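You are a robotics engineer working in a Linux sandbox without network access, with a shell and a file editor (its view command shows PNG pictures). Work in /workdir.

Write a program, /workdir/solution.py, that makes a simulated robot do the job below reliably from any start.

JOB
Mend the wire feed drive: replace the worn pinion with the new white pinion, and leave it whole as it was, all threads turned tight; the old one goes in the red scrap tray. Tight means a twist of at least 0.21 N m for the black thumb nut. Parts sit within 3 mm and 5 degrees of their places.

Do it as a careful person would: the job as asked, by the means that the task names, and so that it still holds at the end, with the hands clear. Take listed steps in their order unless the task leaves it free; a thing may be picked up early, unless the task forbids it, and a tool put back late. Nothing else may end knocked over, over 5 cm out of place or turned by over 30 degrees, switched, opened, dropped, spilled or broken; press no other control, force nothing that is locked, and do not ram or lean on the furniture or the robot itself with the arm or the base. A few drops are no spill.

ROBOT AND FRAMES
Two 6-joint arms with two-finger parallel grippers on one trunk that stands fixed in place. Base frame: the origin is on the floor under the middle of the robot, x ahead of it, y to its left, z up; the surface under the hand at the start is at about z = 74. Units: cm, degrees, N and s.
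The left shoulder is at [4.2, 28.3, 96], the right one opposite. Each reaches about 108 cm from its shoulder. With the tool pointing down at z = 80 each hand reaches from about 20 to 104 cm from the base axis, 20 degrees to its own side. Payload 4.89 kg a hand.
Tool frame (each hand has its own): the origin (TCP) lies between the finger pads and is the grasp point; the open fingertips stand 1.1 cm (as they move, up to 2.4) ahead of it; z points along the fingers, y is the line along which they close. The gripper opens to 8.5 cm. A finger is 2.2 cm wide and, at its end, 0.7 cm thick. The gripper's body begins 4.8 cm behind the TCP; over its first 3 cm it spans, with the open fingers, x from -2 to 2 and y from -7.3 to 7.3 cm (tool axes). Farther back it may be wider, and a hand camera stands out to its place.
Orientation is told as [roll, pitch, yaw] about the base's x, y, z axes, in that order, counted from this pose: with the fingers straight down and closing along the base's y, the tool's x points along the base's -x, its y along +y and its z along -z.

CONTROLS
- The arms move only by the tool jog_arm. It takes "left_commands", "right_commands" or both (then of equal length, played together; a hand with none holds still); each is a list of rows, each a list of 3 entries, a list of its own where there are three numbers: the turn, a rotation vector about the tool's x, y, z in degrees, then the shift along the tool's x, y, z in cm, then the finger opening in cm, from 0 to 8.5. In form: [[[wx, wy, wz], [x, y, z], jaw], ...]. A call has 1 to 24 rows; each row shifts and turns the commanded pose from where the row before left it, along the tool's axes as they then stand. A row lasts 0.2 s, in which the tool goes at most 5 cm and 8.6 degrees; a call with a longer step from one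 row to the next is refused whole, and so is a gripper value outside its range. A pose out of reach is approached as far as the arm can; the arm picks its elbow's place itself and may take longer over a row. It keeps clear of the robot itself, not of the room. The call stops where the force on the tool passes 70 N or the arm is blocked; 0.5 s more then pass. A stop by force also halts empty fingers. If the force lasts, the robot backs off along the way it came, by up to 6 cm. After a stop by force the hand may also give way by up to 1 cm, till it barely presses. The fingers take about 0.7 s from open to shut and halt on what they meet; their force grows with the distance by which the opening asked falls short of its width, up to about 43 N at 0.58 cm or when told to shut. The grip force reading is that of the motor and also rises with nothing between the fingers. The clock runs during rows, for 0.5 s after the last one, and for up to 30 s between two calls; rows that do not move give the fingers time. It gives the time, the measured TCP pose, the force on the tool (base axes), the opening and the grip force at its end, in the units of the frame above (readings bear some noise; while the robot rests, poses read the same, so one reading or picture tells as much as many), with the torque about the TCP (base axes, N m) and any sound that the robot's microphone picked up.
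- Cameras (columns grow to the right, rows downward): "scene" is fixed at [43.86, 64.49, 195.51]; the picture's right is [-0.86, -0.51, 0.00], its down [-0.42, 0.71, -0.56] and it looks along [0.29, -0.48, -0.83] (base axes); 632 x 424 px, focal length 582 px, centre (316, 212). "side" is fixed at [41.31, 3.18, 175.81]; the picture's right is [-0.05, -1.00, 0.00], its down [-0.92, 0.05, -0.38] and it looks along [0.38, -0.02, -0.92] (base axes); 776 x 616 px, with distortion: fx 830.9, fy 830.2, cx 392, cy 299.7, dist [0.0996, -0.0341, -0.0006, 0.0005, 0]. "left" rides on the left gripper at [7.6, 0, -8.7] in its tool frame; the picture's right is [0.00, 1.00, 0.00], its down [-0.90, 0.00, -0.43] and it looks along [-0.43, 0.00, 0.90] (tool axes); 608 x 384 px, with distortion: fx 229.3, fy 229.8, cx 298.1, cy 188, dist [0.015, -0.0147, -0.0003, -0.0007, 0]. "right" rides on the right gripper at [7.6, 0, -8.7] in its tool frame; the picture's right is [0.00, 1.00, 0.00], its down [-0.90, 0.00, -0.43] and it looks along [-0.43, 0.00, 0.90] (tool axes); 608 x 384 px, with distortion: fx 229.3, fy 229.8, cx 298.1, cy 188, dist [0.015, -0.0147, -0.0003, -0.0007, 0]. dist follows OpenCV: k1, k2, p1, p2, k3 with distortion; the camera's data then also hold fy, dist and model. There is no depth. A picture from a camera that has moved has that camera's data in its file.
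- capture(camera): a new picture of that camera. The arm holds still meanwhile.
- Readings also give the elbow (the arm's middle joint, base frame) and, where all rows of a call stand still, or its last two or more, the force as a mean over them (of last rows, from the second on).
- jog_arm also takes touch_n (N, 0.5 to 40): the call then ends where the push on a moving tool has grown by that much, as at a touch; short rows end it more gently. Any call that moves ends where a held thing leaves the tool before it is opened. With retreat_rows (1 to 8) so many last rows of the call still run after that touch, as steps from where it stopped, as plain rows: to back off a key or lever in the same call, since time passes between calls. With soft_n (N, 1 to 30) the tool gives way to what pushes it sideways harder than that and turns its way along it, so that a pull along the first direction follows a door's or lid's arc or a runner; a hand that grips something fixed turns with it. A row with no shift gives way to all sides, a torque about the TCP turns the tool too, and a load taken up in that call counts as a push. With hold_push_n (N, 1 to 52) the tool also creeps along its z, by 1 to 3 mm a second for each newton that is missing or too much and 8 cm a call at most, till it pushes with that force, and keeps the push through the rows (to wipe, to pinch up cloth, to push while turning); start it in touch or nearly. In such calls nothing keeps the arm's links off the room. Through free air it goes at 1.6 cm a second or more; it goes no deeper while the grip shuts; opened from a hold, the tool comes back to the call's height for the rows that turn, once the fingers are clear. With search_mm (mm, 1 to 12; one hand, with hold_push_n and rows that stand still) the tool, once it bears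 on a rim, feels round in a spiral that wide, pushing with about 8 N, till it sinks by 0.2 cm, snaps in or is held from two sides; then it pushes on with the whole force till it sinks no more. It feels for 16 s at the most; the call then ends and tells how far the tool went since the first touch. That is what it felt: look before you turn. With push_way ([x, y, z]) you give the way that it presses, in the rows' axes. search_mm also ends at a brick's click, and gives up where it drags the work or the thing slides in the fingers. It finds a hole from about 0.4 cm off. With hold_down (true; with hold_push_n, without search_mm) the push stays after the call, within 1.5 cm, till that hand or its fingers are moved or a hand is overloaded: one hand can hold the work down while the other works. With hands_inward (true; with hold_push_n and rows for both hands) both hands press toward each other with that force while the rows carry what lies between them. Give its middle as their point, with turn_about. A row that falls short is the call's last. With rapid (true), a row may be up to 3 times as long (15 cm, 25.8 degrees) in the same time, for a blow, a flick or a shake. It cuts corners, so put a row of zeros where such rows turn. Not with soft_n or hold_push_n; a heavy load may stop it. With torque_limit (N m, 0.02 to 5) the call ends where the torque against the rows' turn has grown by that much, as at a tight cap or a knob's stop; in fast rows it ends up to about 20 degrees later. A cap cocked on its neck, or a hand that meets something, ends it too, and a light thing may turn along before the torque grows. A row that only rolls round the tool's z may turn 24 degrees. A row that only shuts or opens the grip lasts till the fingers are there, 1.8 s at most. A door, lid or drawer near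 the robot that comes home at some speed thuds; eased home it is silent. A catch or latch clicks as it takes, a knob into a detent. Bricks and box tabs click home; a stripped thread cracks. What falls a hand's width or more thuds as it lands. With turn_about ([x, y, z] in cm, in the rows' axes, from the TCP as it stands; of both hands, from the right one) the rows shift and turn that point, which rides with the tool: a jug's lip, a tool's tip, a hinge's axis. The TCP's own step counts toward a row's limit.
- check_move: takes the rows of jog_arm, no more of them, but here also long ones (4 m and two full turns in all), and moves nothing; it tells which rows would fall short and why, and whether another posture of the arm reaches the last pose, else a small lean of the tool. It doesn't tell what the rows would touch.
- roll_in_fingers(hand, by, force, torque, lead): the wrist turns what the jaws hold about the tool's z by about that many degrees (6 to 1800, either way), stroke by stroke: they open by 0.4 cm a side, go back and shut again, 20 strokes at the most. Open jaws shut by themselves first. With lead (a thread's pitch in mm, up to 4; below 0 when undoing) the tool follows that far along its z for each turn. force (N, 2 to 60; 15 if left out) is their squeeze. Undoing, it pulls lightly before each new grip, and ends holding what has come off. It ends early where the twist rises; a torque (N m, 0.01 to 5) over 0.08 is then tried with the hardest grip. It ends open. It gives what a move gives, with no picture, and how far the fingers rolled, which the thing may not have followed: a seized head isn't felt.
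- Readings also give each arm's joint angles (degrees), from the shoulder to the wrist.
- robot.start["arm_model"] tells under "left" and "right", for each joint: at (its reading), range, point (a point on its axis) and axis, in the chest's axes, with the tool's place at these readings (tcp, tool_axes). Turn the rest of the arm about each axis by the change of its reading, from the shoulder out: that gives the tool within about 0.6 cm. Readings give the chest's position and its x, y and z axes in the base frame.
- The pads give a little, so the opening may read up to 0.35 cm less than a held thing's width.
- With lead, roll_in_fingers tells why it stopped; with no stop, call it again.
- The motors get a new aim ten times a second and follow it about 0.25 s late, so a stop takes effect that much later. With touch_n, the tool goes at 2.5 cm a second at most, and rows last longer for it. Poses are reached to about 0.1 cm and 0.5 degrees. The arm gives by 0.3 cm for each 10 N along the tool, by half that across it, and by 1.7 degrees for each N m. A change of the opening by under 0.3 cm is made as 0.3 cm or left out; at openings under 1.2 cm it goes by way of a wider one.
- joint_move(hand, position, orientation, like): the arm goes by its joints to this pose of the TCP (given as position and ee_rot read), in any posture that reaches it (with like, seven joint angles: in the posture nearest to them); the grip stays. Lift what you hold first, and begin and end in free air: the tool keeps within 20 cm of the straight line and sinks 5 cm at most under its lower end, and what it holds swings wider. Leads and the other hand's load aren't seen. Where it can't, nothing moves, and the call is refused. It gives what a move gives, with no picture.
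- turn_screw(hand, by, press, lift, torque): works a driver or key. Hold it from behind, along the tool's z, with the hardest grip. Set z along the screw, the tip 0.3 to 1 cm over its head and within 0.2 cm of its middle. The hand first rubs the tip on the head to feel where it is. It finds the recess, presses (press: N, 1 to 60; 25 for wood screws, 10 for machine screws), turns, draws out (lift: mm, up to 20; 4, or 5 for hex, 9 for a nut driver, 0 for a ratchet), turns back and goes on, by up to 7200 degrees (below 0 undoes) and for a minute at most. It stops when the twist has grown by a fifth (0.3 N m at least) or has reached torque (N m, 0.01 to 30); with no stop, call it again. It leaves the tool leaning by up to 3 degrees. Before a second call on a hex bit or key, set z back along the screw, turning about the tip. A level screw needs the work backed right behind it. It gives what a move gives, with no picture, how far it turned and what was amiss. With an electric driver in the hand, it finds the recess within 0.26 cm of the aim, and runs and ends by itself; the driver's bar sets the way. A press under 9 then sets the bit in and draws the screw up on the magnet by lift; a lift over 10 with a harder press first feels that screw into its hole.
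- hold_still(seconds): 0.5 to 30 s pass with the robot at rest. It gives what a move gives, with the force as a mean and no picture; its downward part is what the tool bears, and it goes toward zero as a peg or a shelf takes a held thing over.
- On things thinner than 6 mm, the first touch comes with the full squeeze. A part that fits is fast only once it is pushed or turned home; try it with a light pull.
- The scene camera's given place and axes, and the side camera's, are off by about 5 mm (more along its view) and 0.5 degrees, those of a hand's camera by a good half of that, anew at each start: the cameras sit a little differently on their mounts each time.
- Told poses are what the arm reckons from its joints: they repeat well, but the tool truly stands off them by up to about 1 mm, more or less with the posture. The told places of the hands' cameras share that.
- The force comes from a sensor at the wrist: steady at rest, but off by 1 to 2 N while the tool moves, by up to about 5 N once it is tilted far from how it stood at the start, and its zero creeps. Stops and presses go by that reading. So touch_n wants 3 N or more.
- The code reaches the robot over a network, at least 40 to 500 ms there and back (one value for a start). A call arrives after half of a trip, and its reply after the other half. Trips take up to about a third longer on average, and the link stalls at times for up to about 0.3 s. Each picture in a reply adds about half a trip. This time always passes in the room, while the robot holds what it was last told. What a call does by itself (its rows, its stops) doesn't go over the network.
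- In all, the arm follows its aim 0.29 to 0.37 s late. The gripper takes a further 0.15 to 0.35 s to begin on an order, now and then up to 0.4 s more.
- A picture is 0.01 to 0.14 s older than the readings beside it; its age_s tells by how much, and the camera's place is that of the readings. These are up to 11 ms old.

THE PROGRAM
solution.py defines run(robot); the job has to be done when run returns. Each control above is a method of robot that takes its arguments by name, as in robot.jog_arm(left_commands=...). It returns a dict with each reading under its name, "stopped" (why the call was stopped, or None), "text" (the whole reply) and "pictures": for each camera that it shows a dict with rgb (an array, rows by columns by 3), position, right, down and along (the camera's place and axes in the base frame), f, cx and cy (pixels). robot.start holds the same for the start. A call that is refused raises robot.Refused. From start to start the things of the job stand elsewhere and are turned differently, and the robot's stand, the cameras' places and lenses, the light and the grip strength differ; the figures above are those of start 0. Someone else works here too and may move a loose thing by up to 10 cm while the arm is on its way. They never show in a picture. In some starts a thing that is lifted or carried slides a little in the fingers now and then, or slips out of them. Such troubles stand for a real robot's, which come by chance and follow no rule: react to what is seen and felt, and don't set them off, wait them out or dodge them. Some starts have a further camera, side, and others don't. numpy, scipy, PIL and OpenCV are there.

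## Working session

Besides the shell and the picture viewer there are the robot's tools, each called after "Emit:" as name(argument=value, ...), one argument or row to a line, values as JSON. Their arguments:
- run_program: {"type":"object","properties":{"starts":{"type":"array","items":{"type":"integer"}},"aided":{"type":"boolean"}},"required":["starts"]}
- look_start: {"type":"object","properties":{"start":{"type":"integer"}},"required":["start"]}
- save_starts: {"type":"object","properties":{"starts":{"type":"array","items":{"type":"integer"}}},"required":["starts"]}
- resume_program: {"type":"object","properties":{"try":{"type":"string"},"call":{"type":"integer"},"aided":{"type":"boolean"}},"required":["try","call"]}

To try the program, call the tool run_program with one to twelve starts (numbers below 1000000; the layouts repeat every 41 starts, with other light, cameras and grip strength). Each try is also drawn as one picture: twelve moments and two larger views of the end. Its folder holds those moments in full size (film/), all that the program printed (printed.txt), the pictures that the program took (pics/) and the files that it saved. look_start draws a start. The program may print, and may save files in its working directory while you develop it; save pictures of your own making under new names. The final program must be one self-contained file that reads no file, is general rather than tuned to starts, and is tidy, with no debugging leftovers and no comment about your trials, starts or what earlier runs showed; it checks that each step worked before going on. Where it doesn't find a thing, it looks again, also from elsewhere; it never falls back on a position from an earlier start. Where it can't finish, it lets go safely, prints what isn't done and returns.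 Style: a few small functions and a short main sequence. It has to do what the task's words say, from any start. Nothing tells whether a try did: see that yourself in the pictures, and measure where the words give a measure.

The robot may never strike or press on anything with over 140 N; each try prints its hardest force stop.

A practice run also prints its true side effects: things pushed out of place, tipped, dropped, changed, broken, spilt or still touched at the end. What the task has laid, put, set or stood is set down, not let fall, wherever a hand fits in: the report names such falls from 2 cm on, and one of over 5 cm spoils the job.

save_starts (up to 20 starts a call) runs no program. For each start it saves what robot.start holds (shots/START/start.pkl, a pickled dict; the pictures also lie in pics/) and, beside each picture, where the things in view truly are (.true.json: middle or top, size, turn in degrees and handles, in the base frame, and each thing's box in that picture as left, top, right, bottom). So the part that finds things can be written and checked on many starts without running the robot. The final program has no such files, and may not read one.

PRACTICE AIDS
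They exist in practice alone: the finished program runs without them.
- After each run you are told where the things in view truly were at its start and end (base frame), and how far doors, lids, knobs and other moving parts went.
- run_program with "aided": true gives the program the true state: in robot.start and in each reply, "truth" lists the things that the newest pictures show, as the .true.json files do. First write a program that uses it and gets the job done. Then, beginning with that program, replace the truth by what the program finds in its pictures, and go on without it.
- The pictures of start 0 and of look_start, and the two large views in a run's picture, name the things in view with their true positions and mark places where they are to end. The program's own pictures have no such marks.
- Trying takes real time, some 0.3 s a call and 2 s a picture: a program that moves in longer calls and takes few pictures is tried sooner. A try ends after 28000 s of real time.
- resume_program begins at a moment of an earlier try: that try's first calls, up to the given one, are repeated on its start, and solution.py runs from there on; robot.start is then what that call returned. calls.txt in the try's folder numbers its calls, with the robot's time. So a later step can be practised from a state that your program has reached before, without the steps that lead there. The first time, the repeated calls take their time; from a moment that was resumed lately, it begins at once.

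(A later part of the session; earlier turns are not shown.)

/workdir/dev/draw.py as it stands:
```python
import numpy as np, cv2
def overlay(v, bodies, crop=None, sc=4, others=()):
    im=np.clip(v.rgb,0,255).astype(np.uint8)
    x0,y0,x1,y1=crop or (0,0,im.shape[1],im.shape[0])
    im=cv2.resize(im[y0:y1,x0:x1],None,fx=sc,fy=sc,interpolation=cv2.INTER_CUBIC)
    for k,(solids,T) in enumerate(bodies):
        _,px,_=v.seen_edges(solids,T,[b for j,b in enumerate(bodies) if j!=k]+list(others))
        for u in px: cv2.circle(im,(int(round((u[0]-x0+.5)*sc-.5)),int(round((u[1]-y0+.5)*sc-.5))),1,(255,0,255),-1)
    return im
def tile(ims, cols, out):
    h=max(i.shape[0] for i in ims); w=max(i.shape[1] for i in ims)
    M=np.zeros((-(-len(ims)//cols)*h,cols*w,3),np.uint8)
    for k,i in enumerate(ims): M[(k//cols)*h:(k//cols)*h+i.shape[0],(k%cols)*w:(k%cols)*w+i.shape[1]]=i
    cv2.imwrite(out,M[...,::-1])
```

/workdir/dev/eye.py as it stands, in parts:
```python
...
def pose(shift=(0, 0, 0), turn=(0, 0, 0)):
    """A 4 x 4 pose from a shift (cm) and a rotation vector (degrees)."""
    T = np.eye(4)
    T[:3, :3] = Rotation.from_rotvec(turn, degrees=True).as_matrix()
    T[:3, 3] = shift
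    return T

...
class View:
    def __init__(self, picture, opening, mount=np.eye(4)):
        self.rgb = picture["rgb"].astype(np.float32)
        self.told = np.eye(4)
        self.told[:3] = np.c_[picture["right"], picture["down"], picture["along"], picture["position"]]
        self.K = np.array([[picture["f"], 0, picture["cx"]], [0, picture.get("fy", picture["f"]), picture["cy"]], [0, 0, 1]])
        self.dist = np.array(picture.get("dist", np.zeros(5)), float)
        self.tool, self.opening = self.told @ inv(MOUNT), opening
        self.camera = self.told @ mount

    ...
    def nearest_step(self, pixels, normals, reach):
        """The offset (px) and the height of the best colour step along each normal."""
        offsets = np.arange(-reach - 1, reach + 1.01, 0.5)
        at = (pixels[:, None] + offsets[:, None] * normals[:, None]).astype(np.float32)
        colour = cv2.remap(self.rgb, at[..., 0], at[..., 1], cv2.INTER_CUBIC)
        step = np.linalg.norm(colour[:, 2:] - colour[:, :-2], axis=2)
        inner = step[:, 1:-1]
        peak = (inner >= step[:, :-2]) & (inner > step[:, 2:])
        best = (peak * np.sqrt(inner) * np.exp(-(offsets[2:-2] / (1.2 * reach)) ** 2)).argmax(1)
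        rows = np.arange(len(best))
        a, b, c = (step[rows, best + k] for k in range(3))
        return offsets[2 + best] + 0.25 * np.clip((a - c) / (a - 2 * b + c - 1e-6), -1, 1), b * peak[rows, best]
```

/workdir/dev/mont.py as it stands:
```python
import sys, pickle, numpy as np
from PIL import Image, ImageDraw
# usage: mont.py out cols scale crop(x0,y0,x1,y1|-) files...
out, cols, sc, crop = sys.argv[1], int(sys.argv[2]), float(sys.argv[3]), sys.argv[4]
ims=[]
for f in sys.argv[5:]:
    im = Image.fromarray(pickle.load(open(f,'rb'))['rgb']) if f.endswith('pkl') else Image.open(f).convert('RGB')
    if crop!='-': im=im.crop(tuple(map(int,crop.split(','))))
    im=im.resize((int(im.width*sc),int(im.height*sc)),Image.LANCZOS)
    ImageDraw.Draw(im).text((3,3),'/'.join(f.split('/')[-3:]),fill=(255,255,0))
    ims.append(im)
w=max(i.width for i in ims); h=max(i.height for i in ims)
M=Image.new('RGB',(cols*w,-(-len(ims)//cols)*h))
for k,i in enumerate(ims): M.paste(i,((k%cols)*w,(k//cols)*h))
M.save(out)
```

View /workdir/v/a.png

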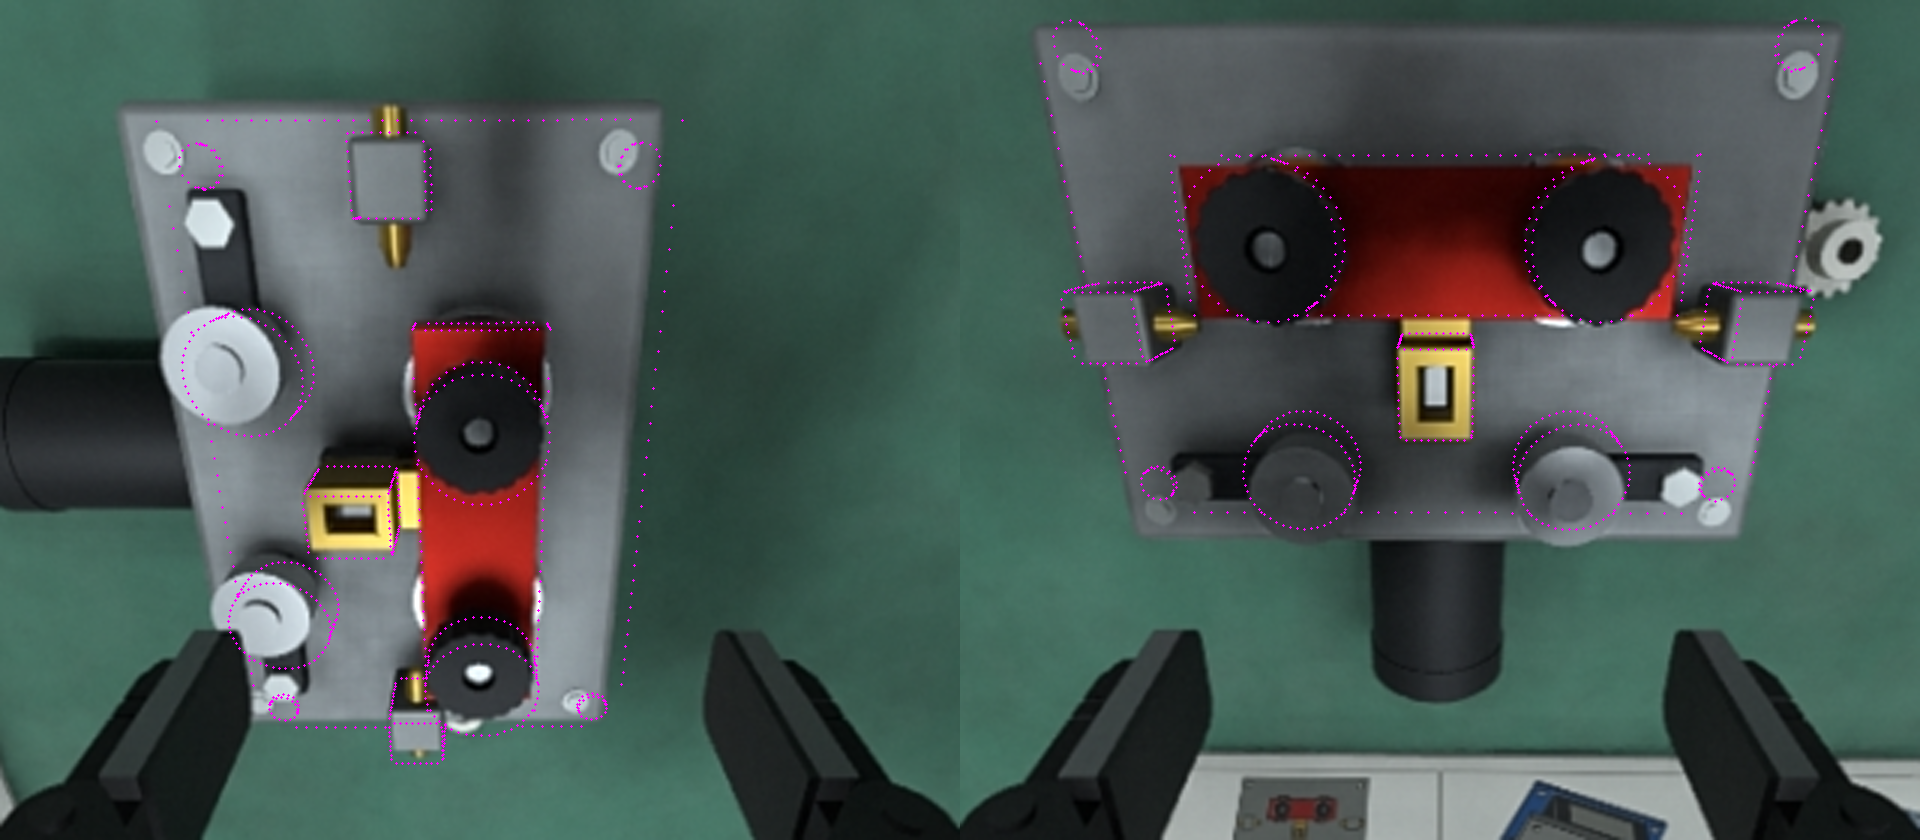

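View /workdir/start0/pics/000_scene.png

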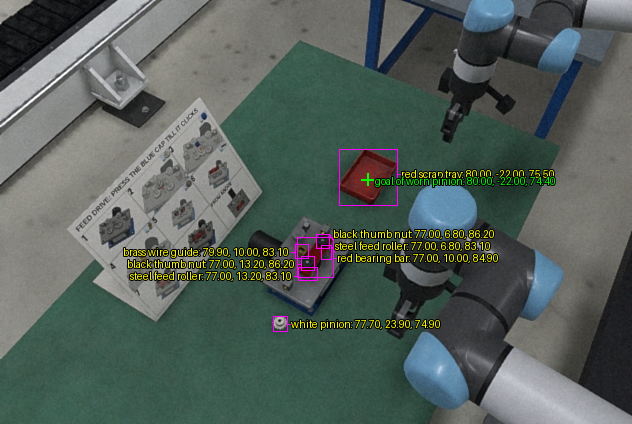

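```bash
cd /workdir && python dev/mont.py v/b.png 3 1 - runs/010_start1/s0.pkl runs/010_start1/s1.pkl runs/010_start1/c0.pkl runs/010_start1/c1.pkl runs/010_start1/c4.pkl runs/010_start1/c5.pkl runs/010_start33/s0.pkl runs/010_start33/s1.pkl runs/010_start33/c2.pkl; ls runs/010_start1 runs/006_start0 runs/007_start0 runs/008_start0; cat dev/e7.py
```

```text
runs/006_start0:
bar_at.pkl
bar_grip.pkl
bar_held.pkl
bar_held2.pkl
bar_put.pkl
bar_s0.pkl
bar_s90.pkl
bar_table.pkl
calls.txt
film
film.png
guide_front.pkl
guide_s0.pkl
guide_s90.pkl
guide_side.pkl
pics
printed.txt
roller0_at.pkl
roller0_grip.pkl
roller0_held.pkl
roller0_held2.pkl
roller0_put.pkl
roller0_table.pkl
roller1_at.pkl
roller1_grip.pkl
roller1_held.pkl
roller1_held2.pkl
roller1_put.pkl
roller1_table.pkl
roller_s0.pkl
roller_s90.pkl
solution.py
thumb0_held.pkl
thumb0_held2.pkl
thumb0_put.pkl
thumb0_table.pkl
thumb1_held.pkl
thumb1_held2.pkl
thumb1_put.pkl
thumb1_table.pkl

runs/007_start0:
bare_front.pkl
bare_s0.pkl
bare_s90.pkl
bare_side.pkl
bare_t90.pkl
calls.txt
cap_at.pkl
cap_grip.pkl
cap_held.pkl
cap_held2.pkl
cap_put.pkl
cap_s0.pkl
cap_s90.pkl
cap_t90.pkl
cap_table.pkl
film
film.png
guide_at.pkl
guide_grip.pkl
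guide_held.pkl
guide_held2.pkl
guide_put.pkl
guide_table.pkl
pics
printed.txt
solution.py
white_at.pkl
white_grip.pkl
white_held.pkl
white_top.pkl
worn_at.pkl
worn_grip.pkl
worn_held.pkl
worn_held2.pkl
worn_put.pkl
worn_s0.pkl
worn_s90.pkl
worn_t90.pkl
worn_table.pkl

runs/008_start0:
calls.txt
cap_in.pkl
film
film.png
pics
printed.txt
solution.py
tmp.pkl
white_in.pkl
white_in102.pkl
white_in108.pkl
white_in96.pkl
white_over.pkl

runs/010_start1:
c0.pkl
c1.pkl
c2.pkl
c3.pkl
c4.pkl
c5.pkl
calls.txt
film
film.png
pics
printed.txt
s0.pkl
s1.pkl
solution.py
def run(robot):
    t0=time.time(); print('T0',t0)
    a = Arm(robot, 'left'); b=Arm(robot,'right')
    C=np.array(things(robot.start,'bar')[0][0]); C[2]=0
    b.move([52,-45,107], ori(0))
    a.move([66,12,106], ori(0,-15)); a.snap('s0')
    a.move(C+[-3,0,97], ori(0)); a.say('v'); a.snap('s1')
    for k,yaw in enumerate((-135,-45,45,135)):
        a.move(C+[0,0,92], ori(yaw)); a.say('v'); a.snap('c%d'%k)
    a.move(C+[0,0,92], ori(90), jaw=3); a.snap('c4')
    a.move(C+[0,0,92], ori(0), jaw=8.5); a.snap('c5')
    print('T1',time.time())
```

View /workdir/v/b.png

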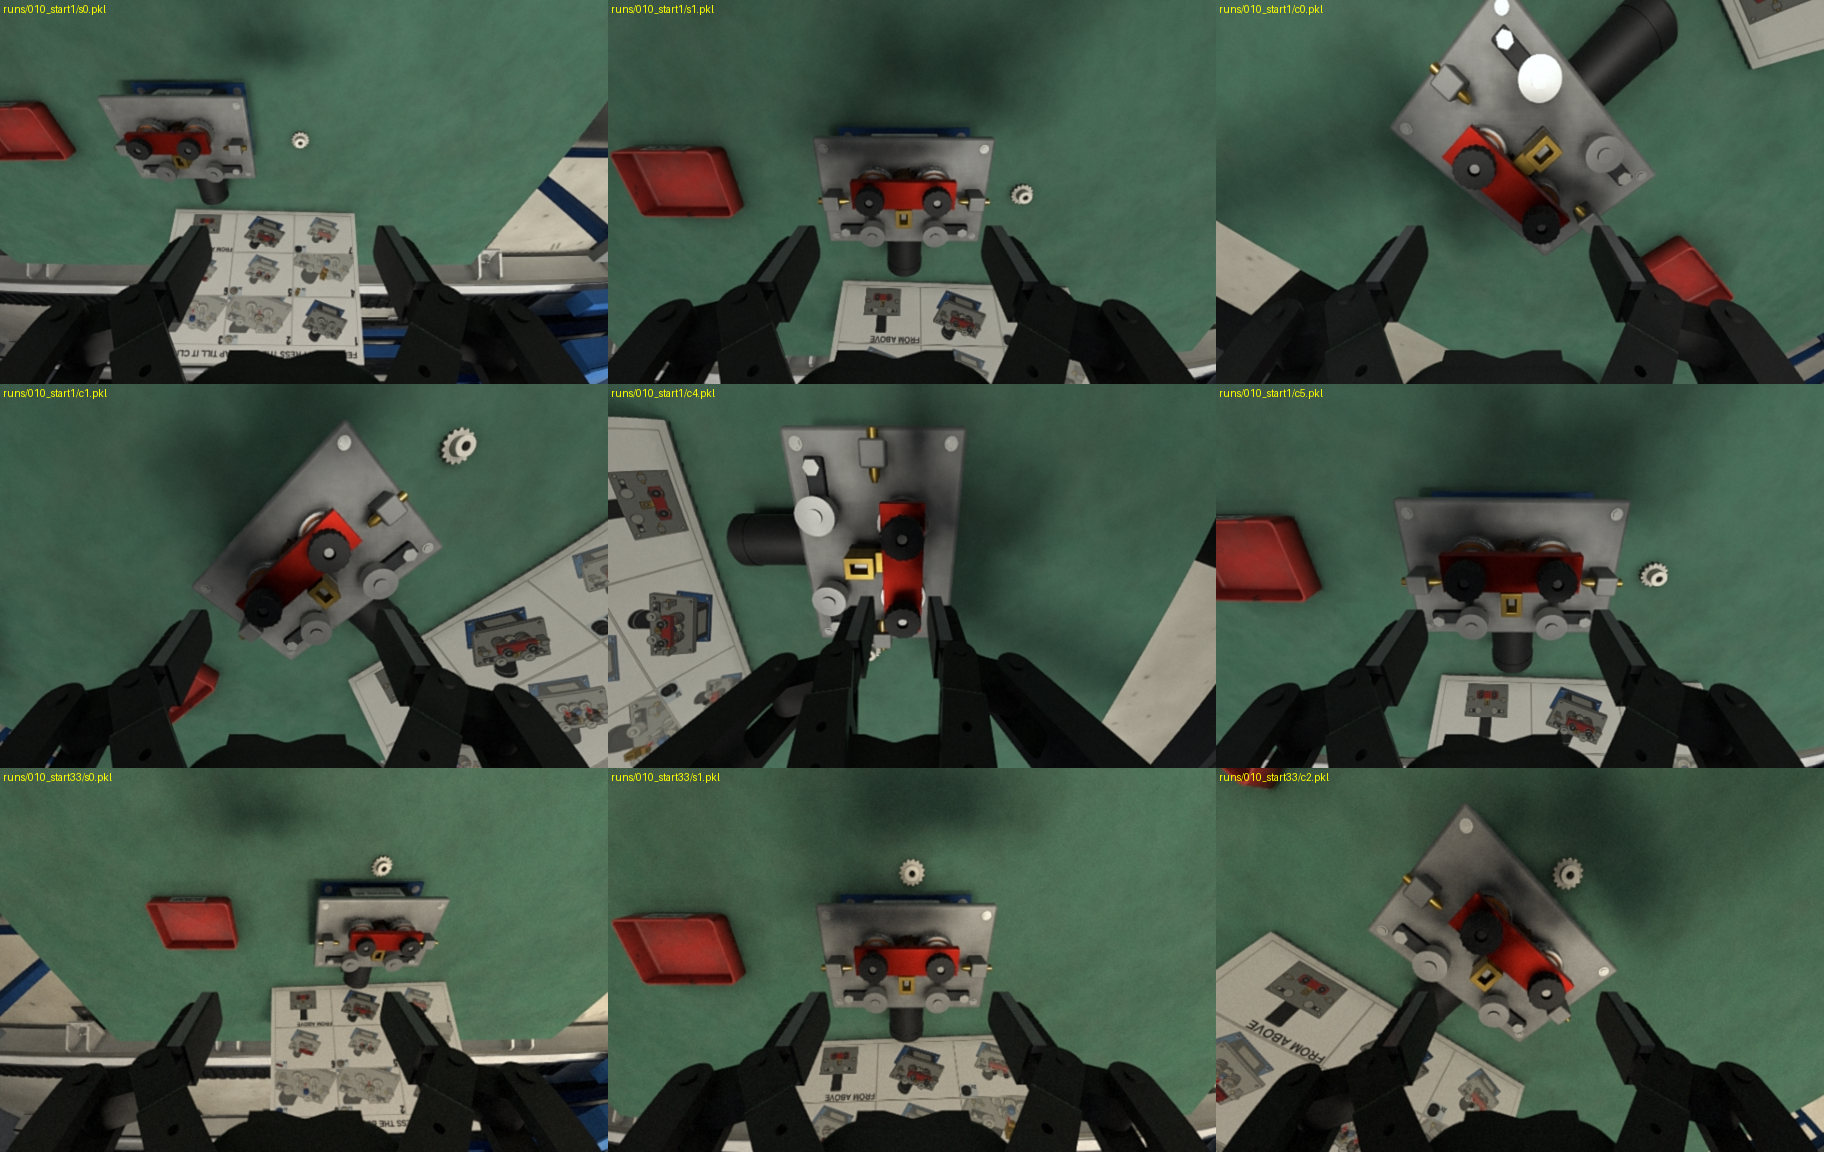

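```bash
cd /workdir && python dev/mont.py v/b.png 3 2 140,0,460,280 runs/007_start0/{bare_s0,bare_s90,bare_t90,bare_front,bare_side,cap_s0,cap_s90,worn_s0,worn_t90}.pkl; python dev/mont.py v/c.png 4 3 220,100,380,270 runs/006_start0/{thumb0_table,bar_table,roller0_table,roller_s0}.pkl runs/007_start0/{guide_table,cap_table,worn_table,white_top}.pkl runs/006_start0/{thumb0_held,bar_held,roller1_held}.pkl runs/007_start0/{guide_held,cap_held,worn_held,white_held}.pkl runs/006_start0/guide_side.pkl
```

```text
(no output)
```

View /workdir/v/b.png

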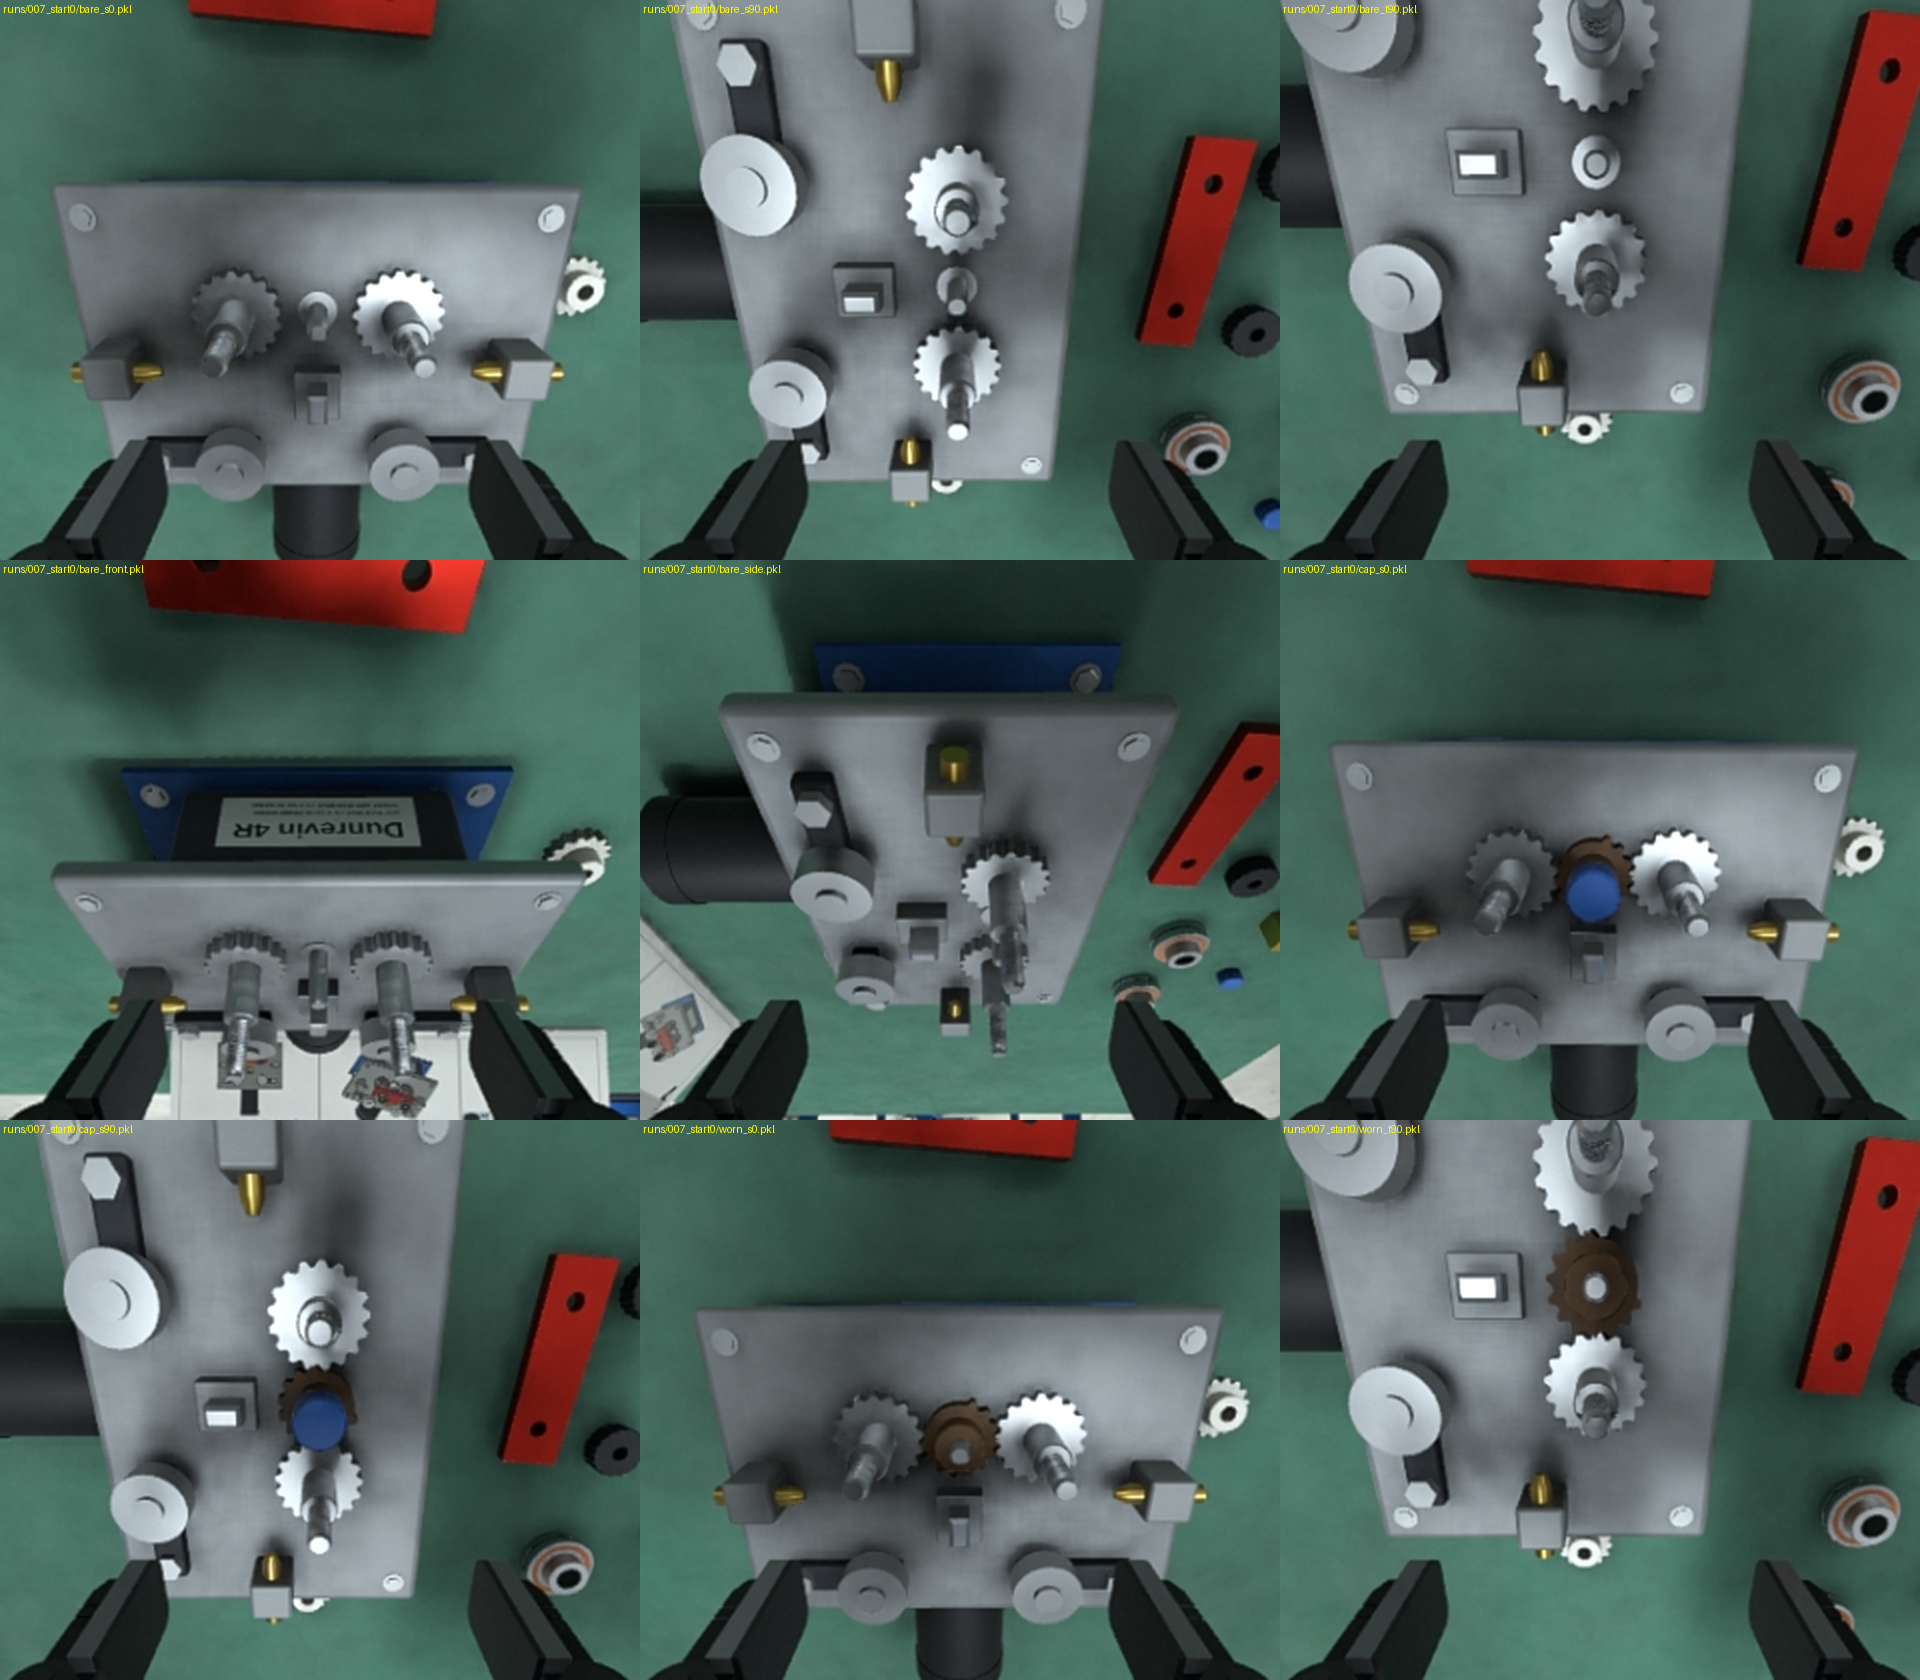

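View /workdir/v/c.png

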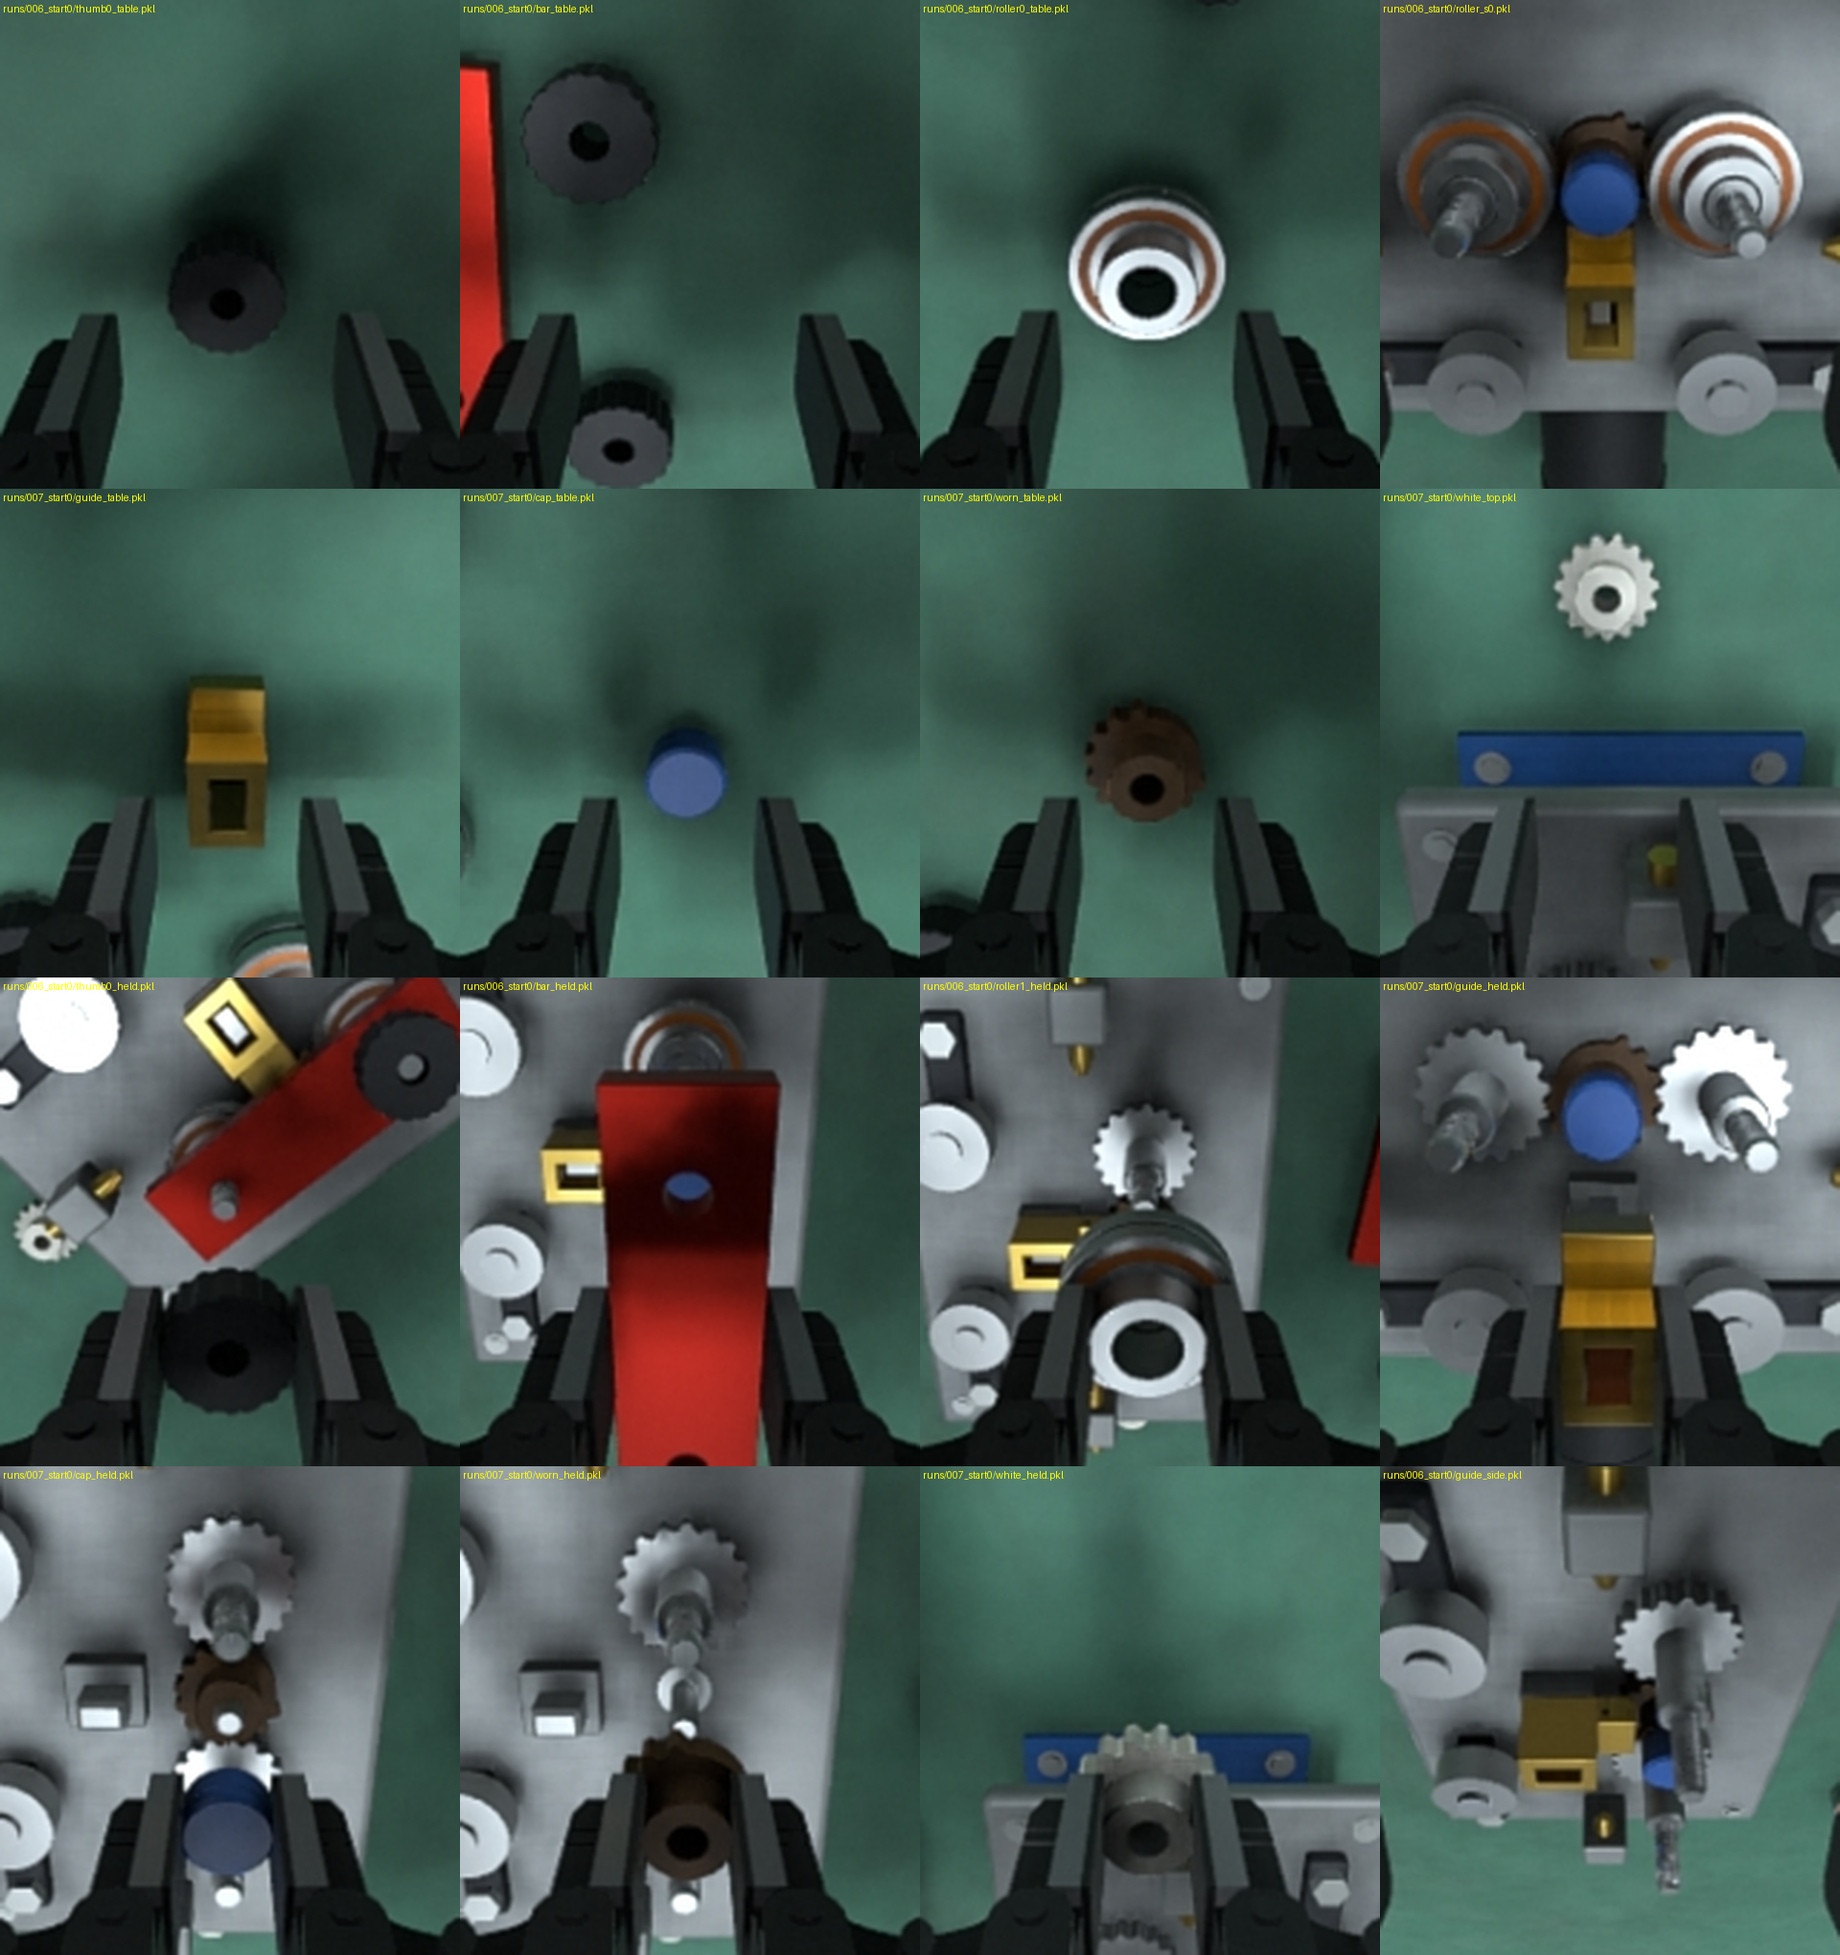

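```bash
cd /workdir && mkdir -p src && cat > src/a_eye.py <<'EOF'
# ------------------------------------------------------------------ geometry

DOWN = np.diag([-1.0, 1.0, -1.0, 1.0])


def pose(shift=(0, 0, 0), turn=(0, 0, 0)):
    """A 4 x 4 pose from a shift (cm) and a rotation vector (degrees)."""
    T = np.eye(4)
    T[:3, :3] = Rotation.from_rotvec(turn, degrees=True).as_matrix()
    T[:3, 3] = shift
    return T


def apply(T, points):
    return np.asarray(points, float) @ T[:3, :3].T + T[:3, 3]


def disc(r, z0, z1, x=0.0, y=0.0, solid=True):
    return True, np.array([x, y, (z0 + z1) / 2]), np.array([r, r, (z1 - z0) / 2]), solid


def box(hx, hy, z0, z1, x=0.0, y=0.0, solid=True):
    return False, np.array([x, y, (z0 + z1) / 2]), np.array([hx, hy, (z1 - z0) / 2]), solid


def entry(shape, origin, rays, margin=0.0):
    """Where each ray first enters the shape, in ray lengths (inf: never)."""
    first = np.full(len(rays), np.inf)
    rays = np.where(np.abs(rays) < 1e-9, 1e-9, rays)
    for is_round, centre, half, solid in shape:
        if not solid:
            continue
        o, half = origin - centre, half + margin
        ends = np.stack([(-half - o) / rays, (half - o) / rays])
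        near, far = ends.min(0).max(1), ends.max(0).min(1)
        if is_round:
            a, b = (rays[:, :2] ** 2).sum(1), rays[:, :2] @ o[:2]
            root = b * b - a * (o[:2] @ o[:2] - half[0] ** 2)
            reach = np.sqrt(np.maximum(root, 0))
            near = np.maximum(near, (-b - reach) / a)
            far = np.where(root > 0, np.minimum(far, (reach - b) / a), -1)
        first = np.where((near < far) & (near > 0), np.minimum(first, near), first)
    return first


def edges(shape, eye):
    """Points on the shape's edges and outlines, with their tangents, for an eye in its frame."""
    points, tangents = [], []

    def line(a, b):
        length = np.linalg.norm(b - a)
        if length > 0.3:
            n = int(np.clip(length / 0.2, 3, 30))
            points.append(a + np.linspace(0.1, 0.9, n)[:, None] * (b - a))
            tangents.append(np.tile((b - a) / length, (n, 1)))

    for is_round, centre, half, solid in shape:
        up = half * [0, 0, 1]
        if is_round:
            a = np.linspace(0, 2 * np.pi, int(np.clip(half[0] * 32, 16, 48)), endpoint=False)
            for end in (-up, up):
                points.append(centre + end + half[0] * np.c_[np.cos(a), np.sin(a), 0 * a])
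                tangents.append(np.c_[-np.sin(a), np.cos(a), 0 * a])
            to_eye = (eye - centre)[:2]
            swing = np.arccos(min(1.0, half[0] / np.linalg.norm(to_eye)))
            a = np.arctan2(to_eye[1], to_eye[0]) + np.array([-swing, swing])
            corners = half[0] * np.c_[np.cos(a), np.sin(a), 0 * a]
        else:
            corners = half * [[1, 1, 0], [1, -1, 0], [-1, -1, 0], [-1, 1, 0]]
            for end, k in product((-up, up), range(4)):
                line(centre + end + corners[k], centre + end + corners[k - 1])
        for corner in corners if solid else []:
            line(centre + corner - up, centre + corner + up)
    return np.vstack(points), np.vstack(tangents)


def gripper(opening):
    """The fingers and the palm in the tool's frame, a little oversize."""
    tip = np.sqrt(5.715 ** 2 - (opening / 2 - 0.48) ** 2) - 3.3
    shape = [box(3.8, 3.8, -12, -5.2), box(2.2, 7.5, -9, -4.2)]
    for s in (-1, 1):
        shape += [box(1.2, 0.42, tip - 3.8, tip + 0.1, y=s * (opening / 2 + 0.33)),
                  box(0.9, 0.5, tip - 4, tip - 0.7, y=s * (opening / 2 + 1.0)),
                  box(2.05, 1.0, -6, tip - 3.7, y=s * (opening / 2 + 1.05)),
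                  box(1.5, 2.1, -6, tip - 4.0, y=s * (opening / 2 + 2.4))]
    return shape


# -------------------------------------------------------------------- seeing

class View:
    """One picture of a hand's camera, with the hand's pose and opening."""

    def __init__(self, picture, tool, opening, correction):
        self.rgb = picture["rgb"].astype(np.float32)
        self.K = np.array([[picture["f"], 0, picture["cx"]], [0, picture.get("fy", picture["f"]), picture["cy"]], [0, 0, 1]])
        self.dist = np.array(picture.get("dist", np.zeros(5)), float)
        self.told = np.eye(4)
        self.told[:3] = np.c_[picture["right"], picture["down"], picture["along"], picture["position"]]
        self.camera = self.told @ correction
        self.tool = tool
        self.hand = (gripper(opening), tool)

    def project(self, points):
        q = apply(inv(self.camera), points)
        x, y = (q[:, :2] / np.maximum(q[:, 2:], 1e-3)).T
        k1, k2, p1, p2, k3 = self.dist
        r2 = np.minimum(x * x + y * y, 3.0)
        k = 1 + r2 * (k1 + r2 * (k2 + r2 * k3))
        x, y = x * k + 2 * p1 * x * y + p2 * (r2 + 2 * x * x), y * k + p1 * (r2 + 2 * y * y) + 2 * p2 * x * y
        return np.c_[x, y, np.ones(len(x))] @ self.K[:2].T

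    def rays(self, pixels):
        flat = cv2.undistortPoints(np.asarray(pixels, float).reshape(-1, 1, 2), self.K, self.dist)[:, 0]
        return np.c_[flat, np.ones(len(flat))] @ self.camera[:3, :3].T

    def on_level(self, pixels, z):
        """The points at height z that the pixels look at."""
        rays = self.rays(pixels)
        return self.camera[:3, 3] + rays * (z - self.camera[2, 3]) / np.minimum(rays[:, 2:], -1e-3)

    def depth(self, bodies, rays, margin=0.0):
        """Where the rays first meet one of the bodies, each a pair of shape and pose."""
        return np.min([entry(shape, apply(inv(T), self.camera[:3, 3]), rays @ T[:3, :3], margin)
                       for shape, T in bodies], axis=0)

    def seen_edges(self, shape, T, others=()):
        """The shape's edge points that nothing hides, their pixels and their normals in the picture."""
        eye = self.camera[:3, 3]
        points, tangents = edges(shape, apply(inv(T), eye))
        pixels = self.project(apply(T, points))
        along = self.project(apply(T, points + 0.01 * tangents)) - pixels
        length = np.linalg.norm(along, axis=1)
        keep = self.depth([(shape, T), self.hand, *others], apply(T, points) - eye, -0.02) > 0.999
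        keep &= (length > 0.02) & (pixels > 8).all(1) & (pixels < np.array(self.rgb.shape[1::-1]) - 8).all(1)
        self.keep = keep  #DEV
        return points[keep], pixels[keep], (along[:, ::-1] * [1, -1])[keep] / length[keep, None]

    def nearest_step(self, pixels, normals, reach):
        """The offset (px) and the height of the best colour step along each normal."""
        offsets = np.arange(-reach - 1, reach + 1.01, 0.5)
        at = (pixels[:, None] + offsets[:, None] * normals[:, None]).astype(np.float32)
        colour = cv2.remap(self.rgb, at[..., 0], at[..., 1], cv2.INTER_CUBIC)
        step = np.linalg.norm(colour[:, 2:] - colour[:, :-2], axis=2)
        inner = step[:, 1:-1]
        peak = (inner >= step[:, :-2]) & (inner > step[:, 2:])
        best = (peak * np.sqrt(inner) * np.exp(-(offsets[2:-2] / (1.2 * reach)) ** 2)).argmax(1)
        rows = np.arange(len(best))
        a, b, c = (step[rows, best + k] for k in range(3))
        return offsets[2 + best] + 0.25 * np.clip((a - c) / (a - 2 * b + c - 1e-6), -1, 1), b * peak[rows, best]
EOF
cat > src/0_head.py <<'EOF'
from itertools import product

import cv2
import numpy as np
from numpy.linalg import inv
from scipy.spatial.transform import Rotation

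EOF
cat > dev/lib.py <<'EOF'
import sys,glob,pickle,os
sys.path.insert(0,'/workdir/dev')
for _f in sorted(glob.glob('/workdir/src/[0a-y]_*.py')): exec(compile(open(_f).read(),_f,'exec'))
from draw import *
np.set_printoptions(precision=3,suppress=True,linewidth=200)
def load(f, corr=np.eye(4)):
    p=pickle.load(open(f,'rb')); T=np.eye(4); T[:3,:3]=p['R']; T[:3,3]=p['p']
    v=View(p,T,p['width'],corr); v.truth=p.get('truth'); v.name=f; return v
EOF
cat > dev/fit1.py <<'EOF'
from lib import *
import json
def model(d):
    D=[box(d['phx'],d['phy'],6,d['pz'],x=d['px']), box(d['bx'],d['by'],10.4,11.4), box(d['ghx'],d['ghy'],8,d['gz'],x=d['gx']),
       box(d['hhx'],d['hhy'],d['gz'],d['gz'],x=d['hx'],solid=False)]
    for s in (-1,1): D+=[disc(d['nr'],11.8,d['nz'],y=d['ny']*s), disc(d['nh'],d['nz'],d['nz'],y=d['ny']*s,solid=False),
        disc(d['ir'],d['iz0'],d['iz'],d['ix'],d['iy']*s), box(d['khx'],d['khy'],7,d['kz'],d['kx'],d['ky']*s),
        disc(d['sr'],d['sz'],d['sz'],d['sx0'],d['sy']*s,solid=False), disc(d['sr'],d['sz'],d['sz'],d['sx1'],d['sy']*s,solid=False)]
    return D
d=dict(phx=6.75,phy=9.8,pz=7,px=2.25,bx=1.5,by=5.2,ghx=1.1,ghy=.9,gz=10.3,gx=3.5,hhx=.7,hhy=.45,hx=3.5,nr=1.38,nz=13,ny=3.2,nh=.42,ir=1.5,iz0=8.2,iz=9.3,ix=6.5,iy=3.7,khx=.85,khy=.85,kz=9.3,kx=2.1,ky=8.2,sr=.5,sz=7.1,sx0=-3.5,sx1=8,sy=8.8)
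d={k:v+0.00131 for k,v in d.items()}
keys=list(d)
groups=[]
for s in (1,2,3,7,9,14,29,33):
    vs=[load(f'runs/010_start{s}/{n}.pkl') for n in ('s1','c0','c1','c2','c3','c4','c5')]
    C=[t for v in vs for t in v.truth if 'bar' in t['name']][0]['centre']
    groups.append((s,vs,np.array(C)))
vs=[load(f'runs/004_start0/a{n:02d}.pkl') for n in range(21)]
groups.append((0,vs,np.array([77,10,0])))
x=np.r_[[d[k] for k in keys], np.zeros(10*len(groups))]; x0=x.copy()
spread=np.r_[[.3]*len(keys), [.3,.3,.001,1,.3,.3,.3,.5,.5,.5]*len(groups)]
def state(x,g):
    q=x[len(keys)+10*g:][:10]; C=groups[g][2]
    return model(dict(zip(keys,x))), pose([C[0]+q[0],C[1]+q[1],74+q[2]],(0,0,q[3])), pose(q[4:7],q[7:])
for it,reach in enumerate((9,9,7,5,4,3,2,2,2,2)):
    H=np.diag(1/spread**2); b=-(x-x0)/spread**2; allr=[]
    for g,(s,vs,C) in enumerate(groups):
        S,T,M=state(x,g)
        idx=list(range(len(keys)))+list(range(len(keys)+10*g,len(keys)+10*g+10))
        for v in vs:
            v.camera=v.told@M
            pts,px,n=v.seen_edges(S,T); keep=v.keep
            if len(px)<10: continue
            off,h=v.nearest_step(px,n,reach)
            eye=apply(inv(T),v.camera[:3,3])
            J=np.zeros((len(px),len(idx)))
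            for j,i in enumerate(idx):
                if it<2 and i<len(keys): continue
                y=x.copy(); y[i]+=1e-5; S2,T2,M2=state(y,g); v.camera=v.told@M2
                P=edges(S2,eye)[0][keep] if i<len(keys) else pts
                J[:,j]=((v.project(apply(T2,P))-px)*n).sum(1)/1e-5
            v.camera=v.told@M
            w=np.clip(h/25,0,1)**2/(1+(off/(0.25*reach))**2)
            H[np.ix_(idx,idx)]+=J.T@(w[:,None]*J); b[idx]+=J.T@(w*off); allr.append(off[h>20])
    x+=np.linalg.solve(H,b); print(reach,np.median(np.abs(np.concatenate(allr))),flush=True)
print({k:round(float(v),3) for k,v in zip(keys,x)})
for g,(s,vs,C) in enumerate(groups): print(s,x[len(keys)+10*g:][:10])
pickle.dump({s:state(x,g)[1:] for g,(s,_,_) in enumerate(groups)},open('dev/calib.pkl','wb'))
ims=[]
for g,k in ((0,1),(0,5),(7,3),(8,10)):
    S,T,M=state(x,g); v=groups[g][1][k]; v.camera=v.told@M
    ims.append(overlay(v,[(S,T),v.hand],(140,10,460,290),3))
tile(ims,2,'v/a.png')
EOF
time python dev/fit1.py; python - <<'EOF'
import json,glob
print({tuple(t['foot_top_z']) for f in glob.glob('/workdir/shots/*/pics/000_scene.true.json') for t in json.load(open(f))['things'] if t['name'] in('white pinion','red bearing bar')})
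EOF
```

```text
9 2.113947369158268
9 1.4072236567735672
7 0.8978598155081272
5 0.43883827701210976
4 0.3282931223511696
3 0.2863688990473747
2 0.26185550540685654
2 0.25308164954185486
2 0.248292937874794
2 0.24403546750545502
{'phx': 6.727, 'phy': 9.694, 'pz': 7.069, 'px': 2.171, 'bx': 1.492, 'by': 5.203, 'ghx': 1.133, 'ghy': 0.894, 'gz': 10.274, 'gx': 3.457, 'hhx': 0.686, 'hhy': 0.442, 'hx': 3.461, 'nr': 1.397, 'nz': 12.818, 'ny': 3.212, 'nh': 0.3, 'ir': 1.51, 'iz0': 7.812, 'iz': 9.109, 'ix': 6.725, 'iy': 3.814, 'khx': 0.835, 'khy': 0.83, 'kz': 9.388, 'kx': 2.073, 'ky': 8.139, 'sr': 0.49, 'sz': 7.088, 'sx0': -3.609, 'sx1': 8.03, 'sy': 8.826}
1 [-0.085 -0.044  0.     0.25   0.283  0.015  0.124 -0.07   0.1   -0.222]
2 [ 0.038 -0.103  0.     0.056 -0.174  0.122  0.138  0.126 -0.229 -0.271]
3 [-0.116 -0.039 -0.     0.041  0.049 -0.019 -0.141 -0.148  0.179 -0.278]
7 [ 0.056  0.151  0.     0.074  0.023 -0.015 -0.157  0.134 -0.043  0.236]
9 [ 0.016  0.049 -0.     0.115 -0.073 -0.267 -0.365  0.039 -0.055 -0.191]
14 [-0.027  0.088  0.     0.144 -0.294  0.159  0.182 -0.242  0.304 -0.264]
29 [-0.026 -0.073  0.    -0.094  0.236 -0.073  0.284 -0.    -0.143 -0.138]
33 [ 0.016 -0.002  0.    -0.18  -0.198  0.004 -0.041 -0.259  0.232  0.217]
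0 [ 0.106 -0.049  0.    -0.132 -0.021  0.072 -0.528 -0.349 -0.051  0.038]
{(84.4, 85.4), (74.0, 75.9)}
real	0m48.044s
user	1m31.098s
sys	0m0.392s
```

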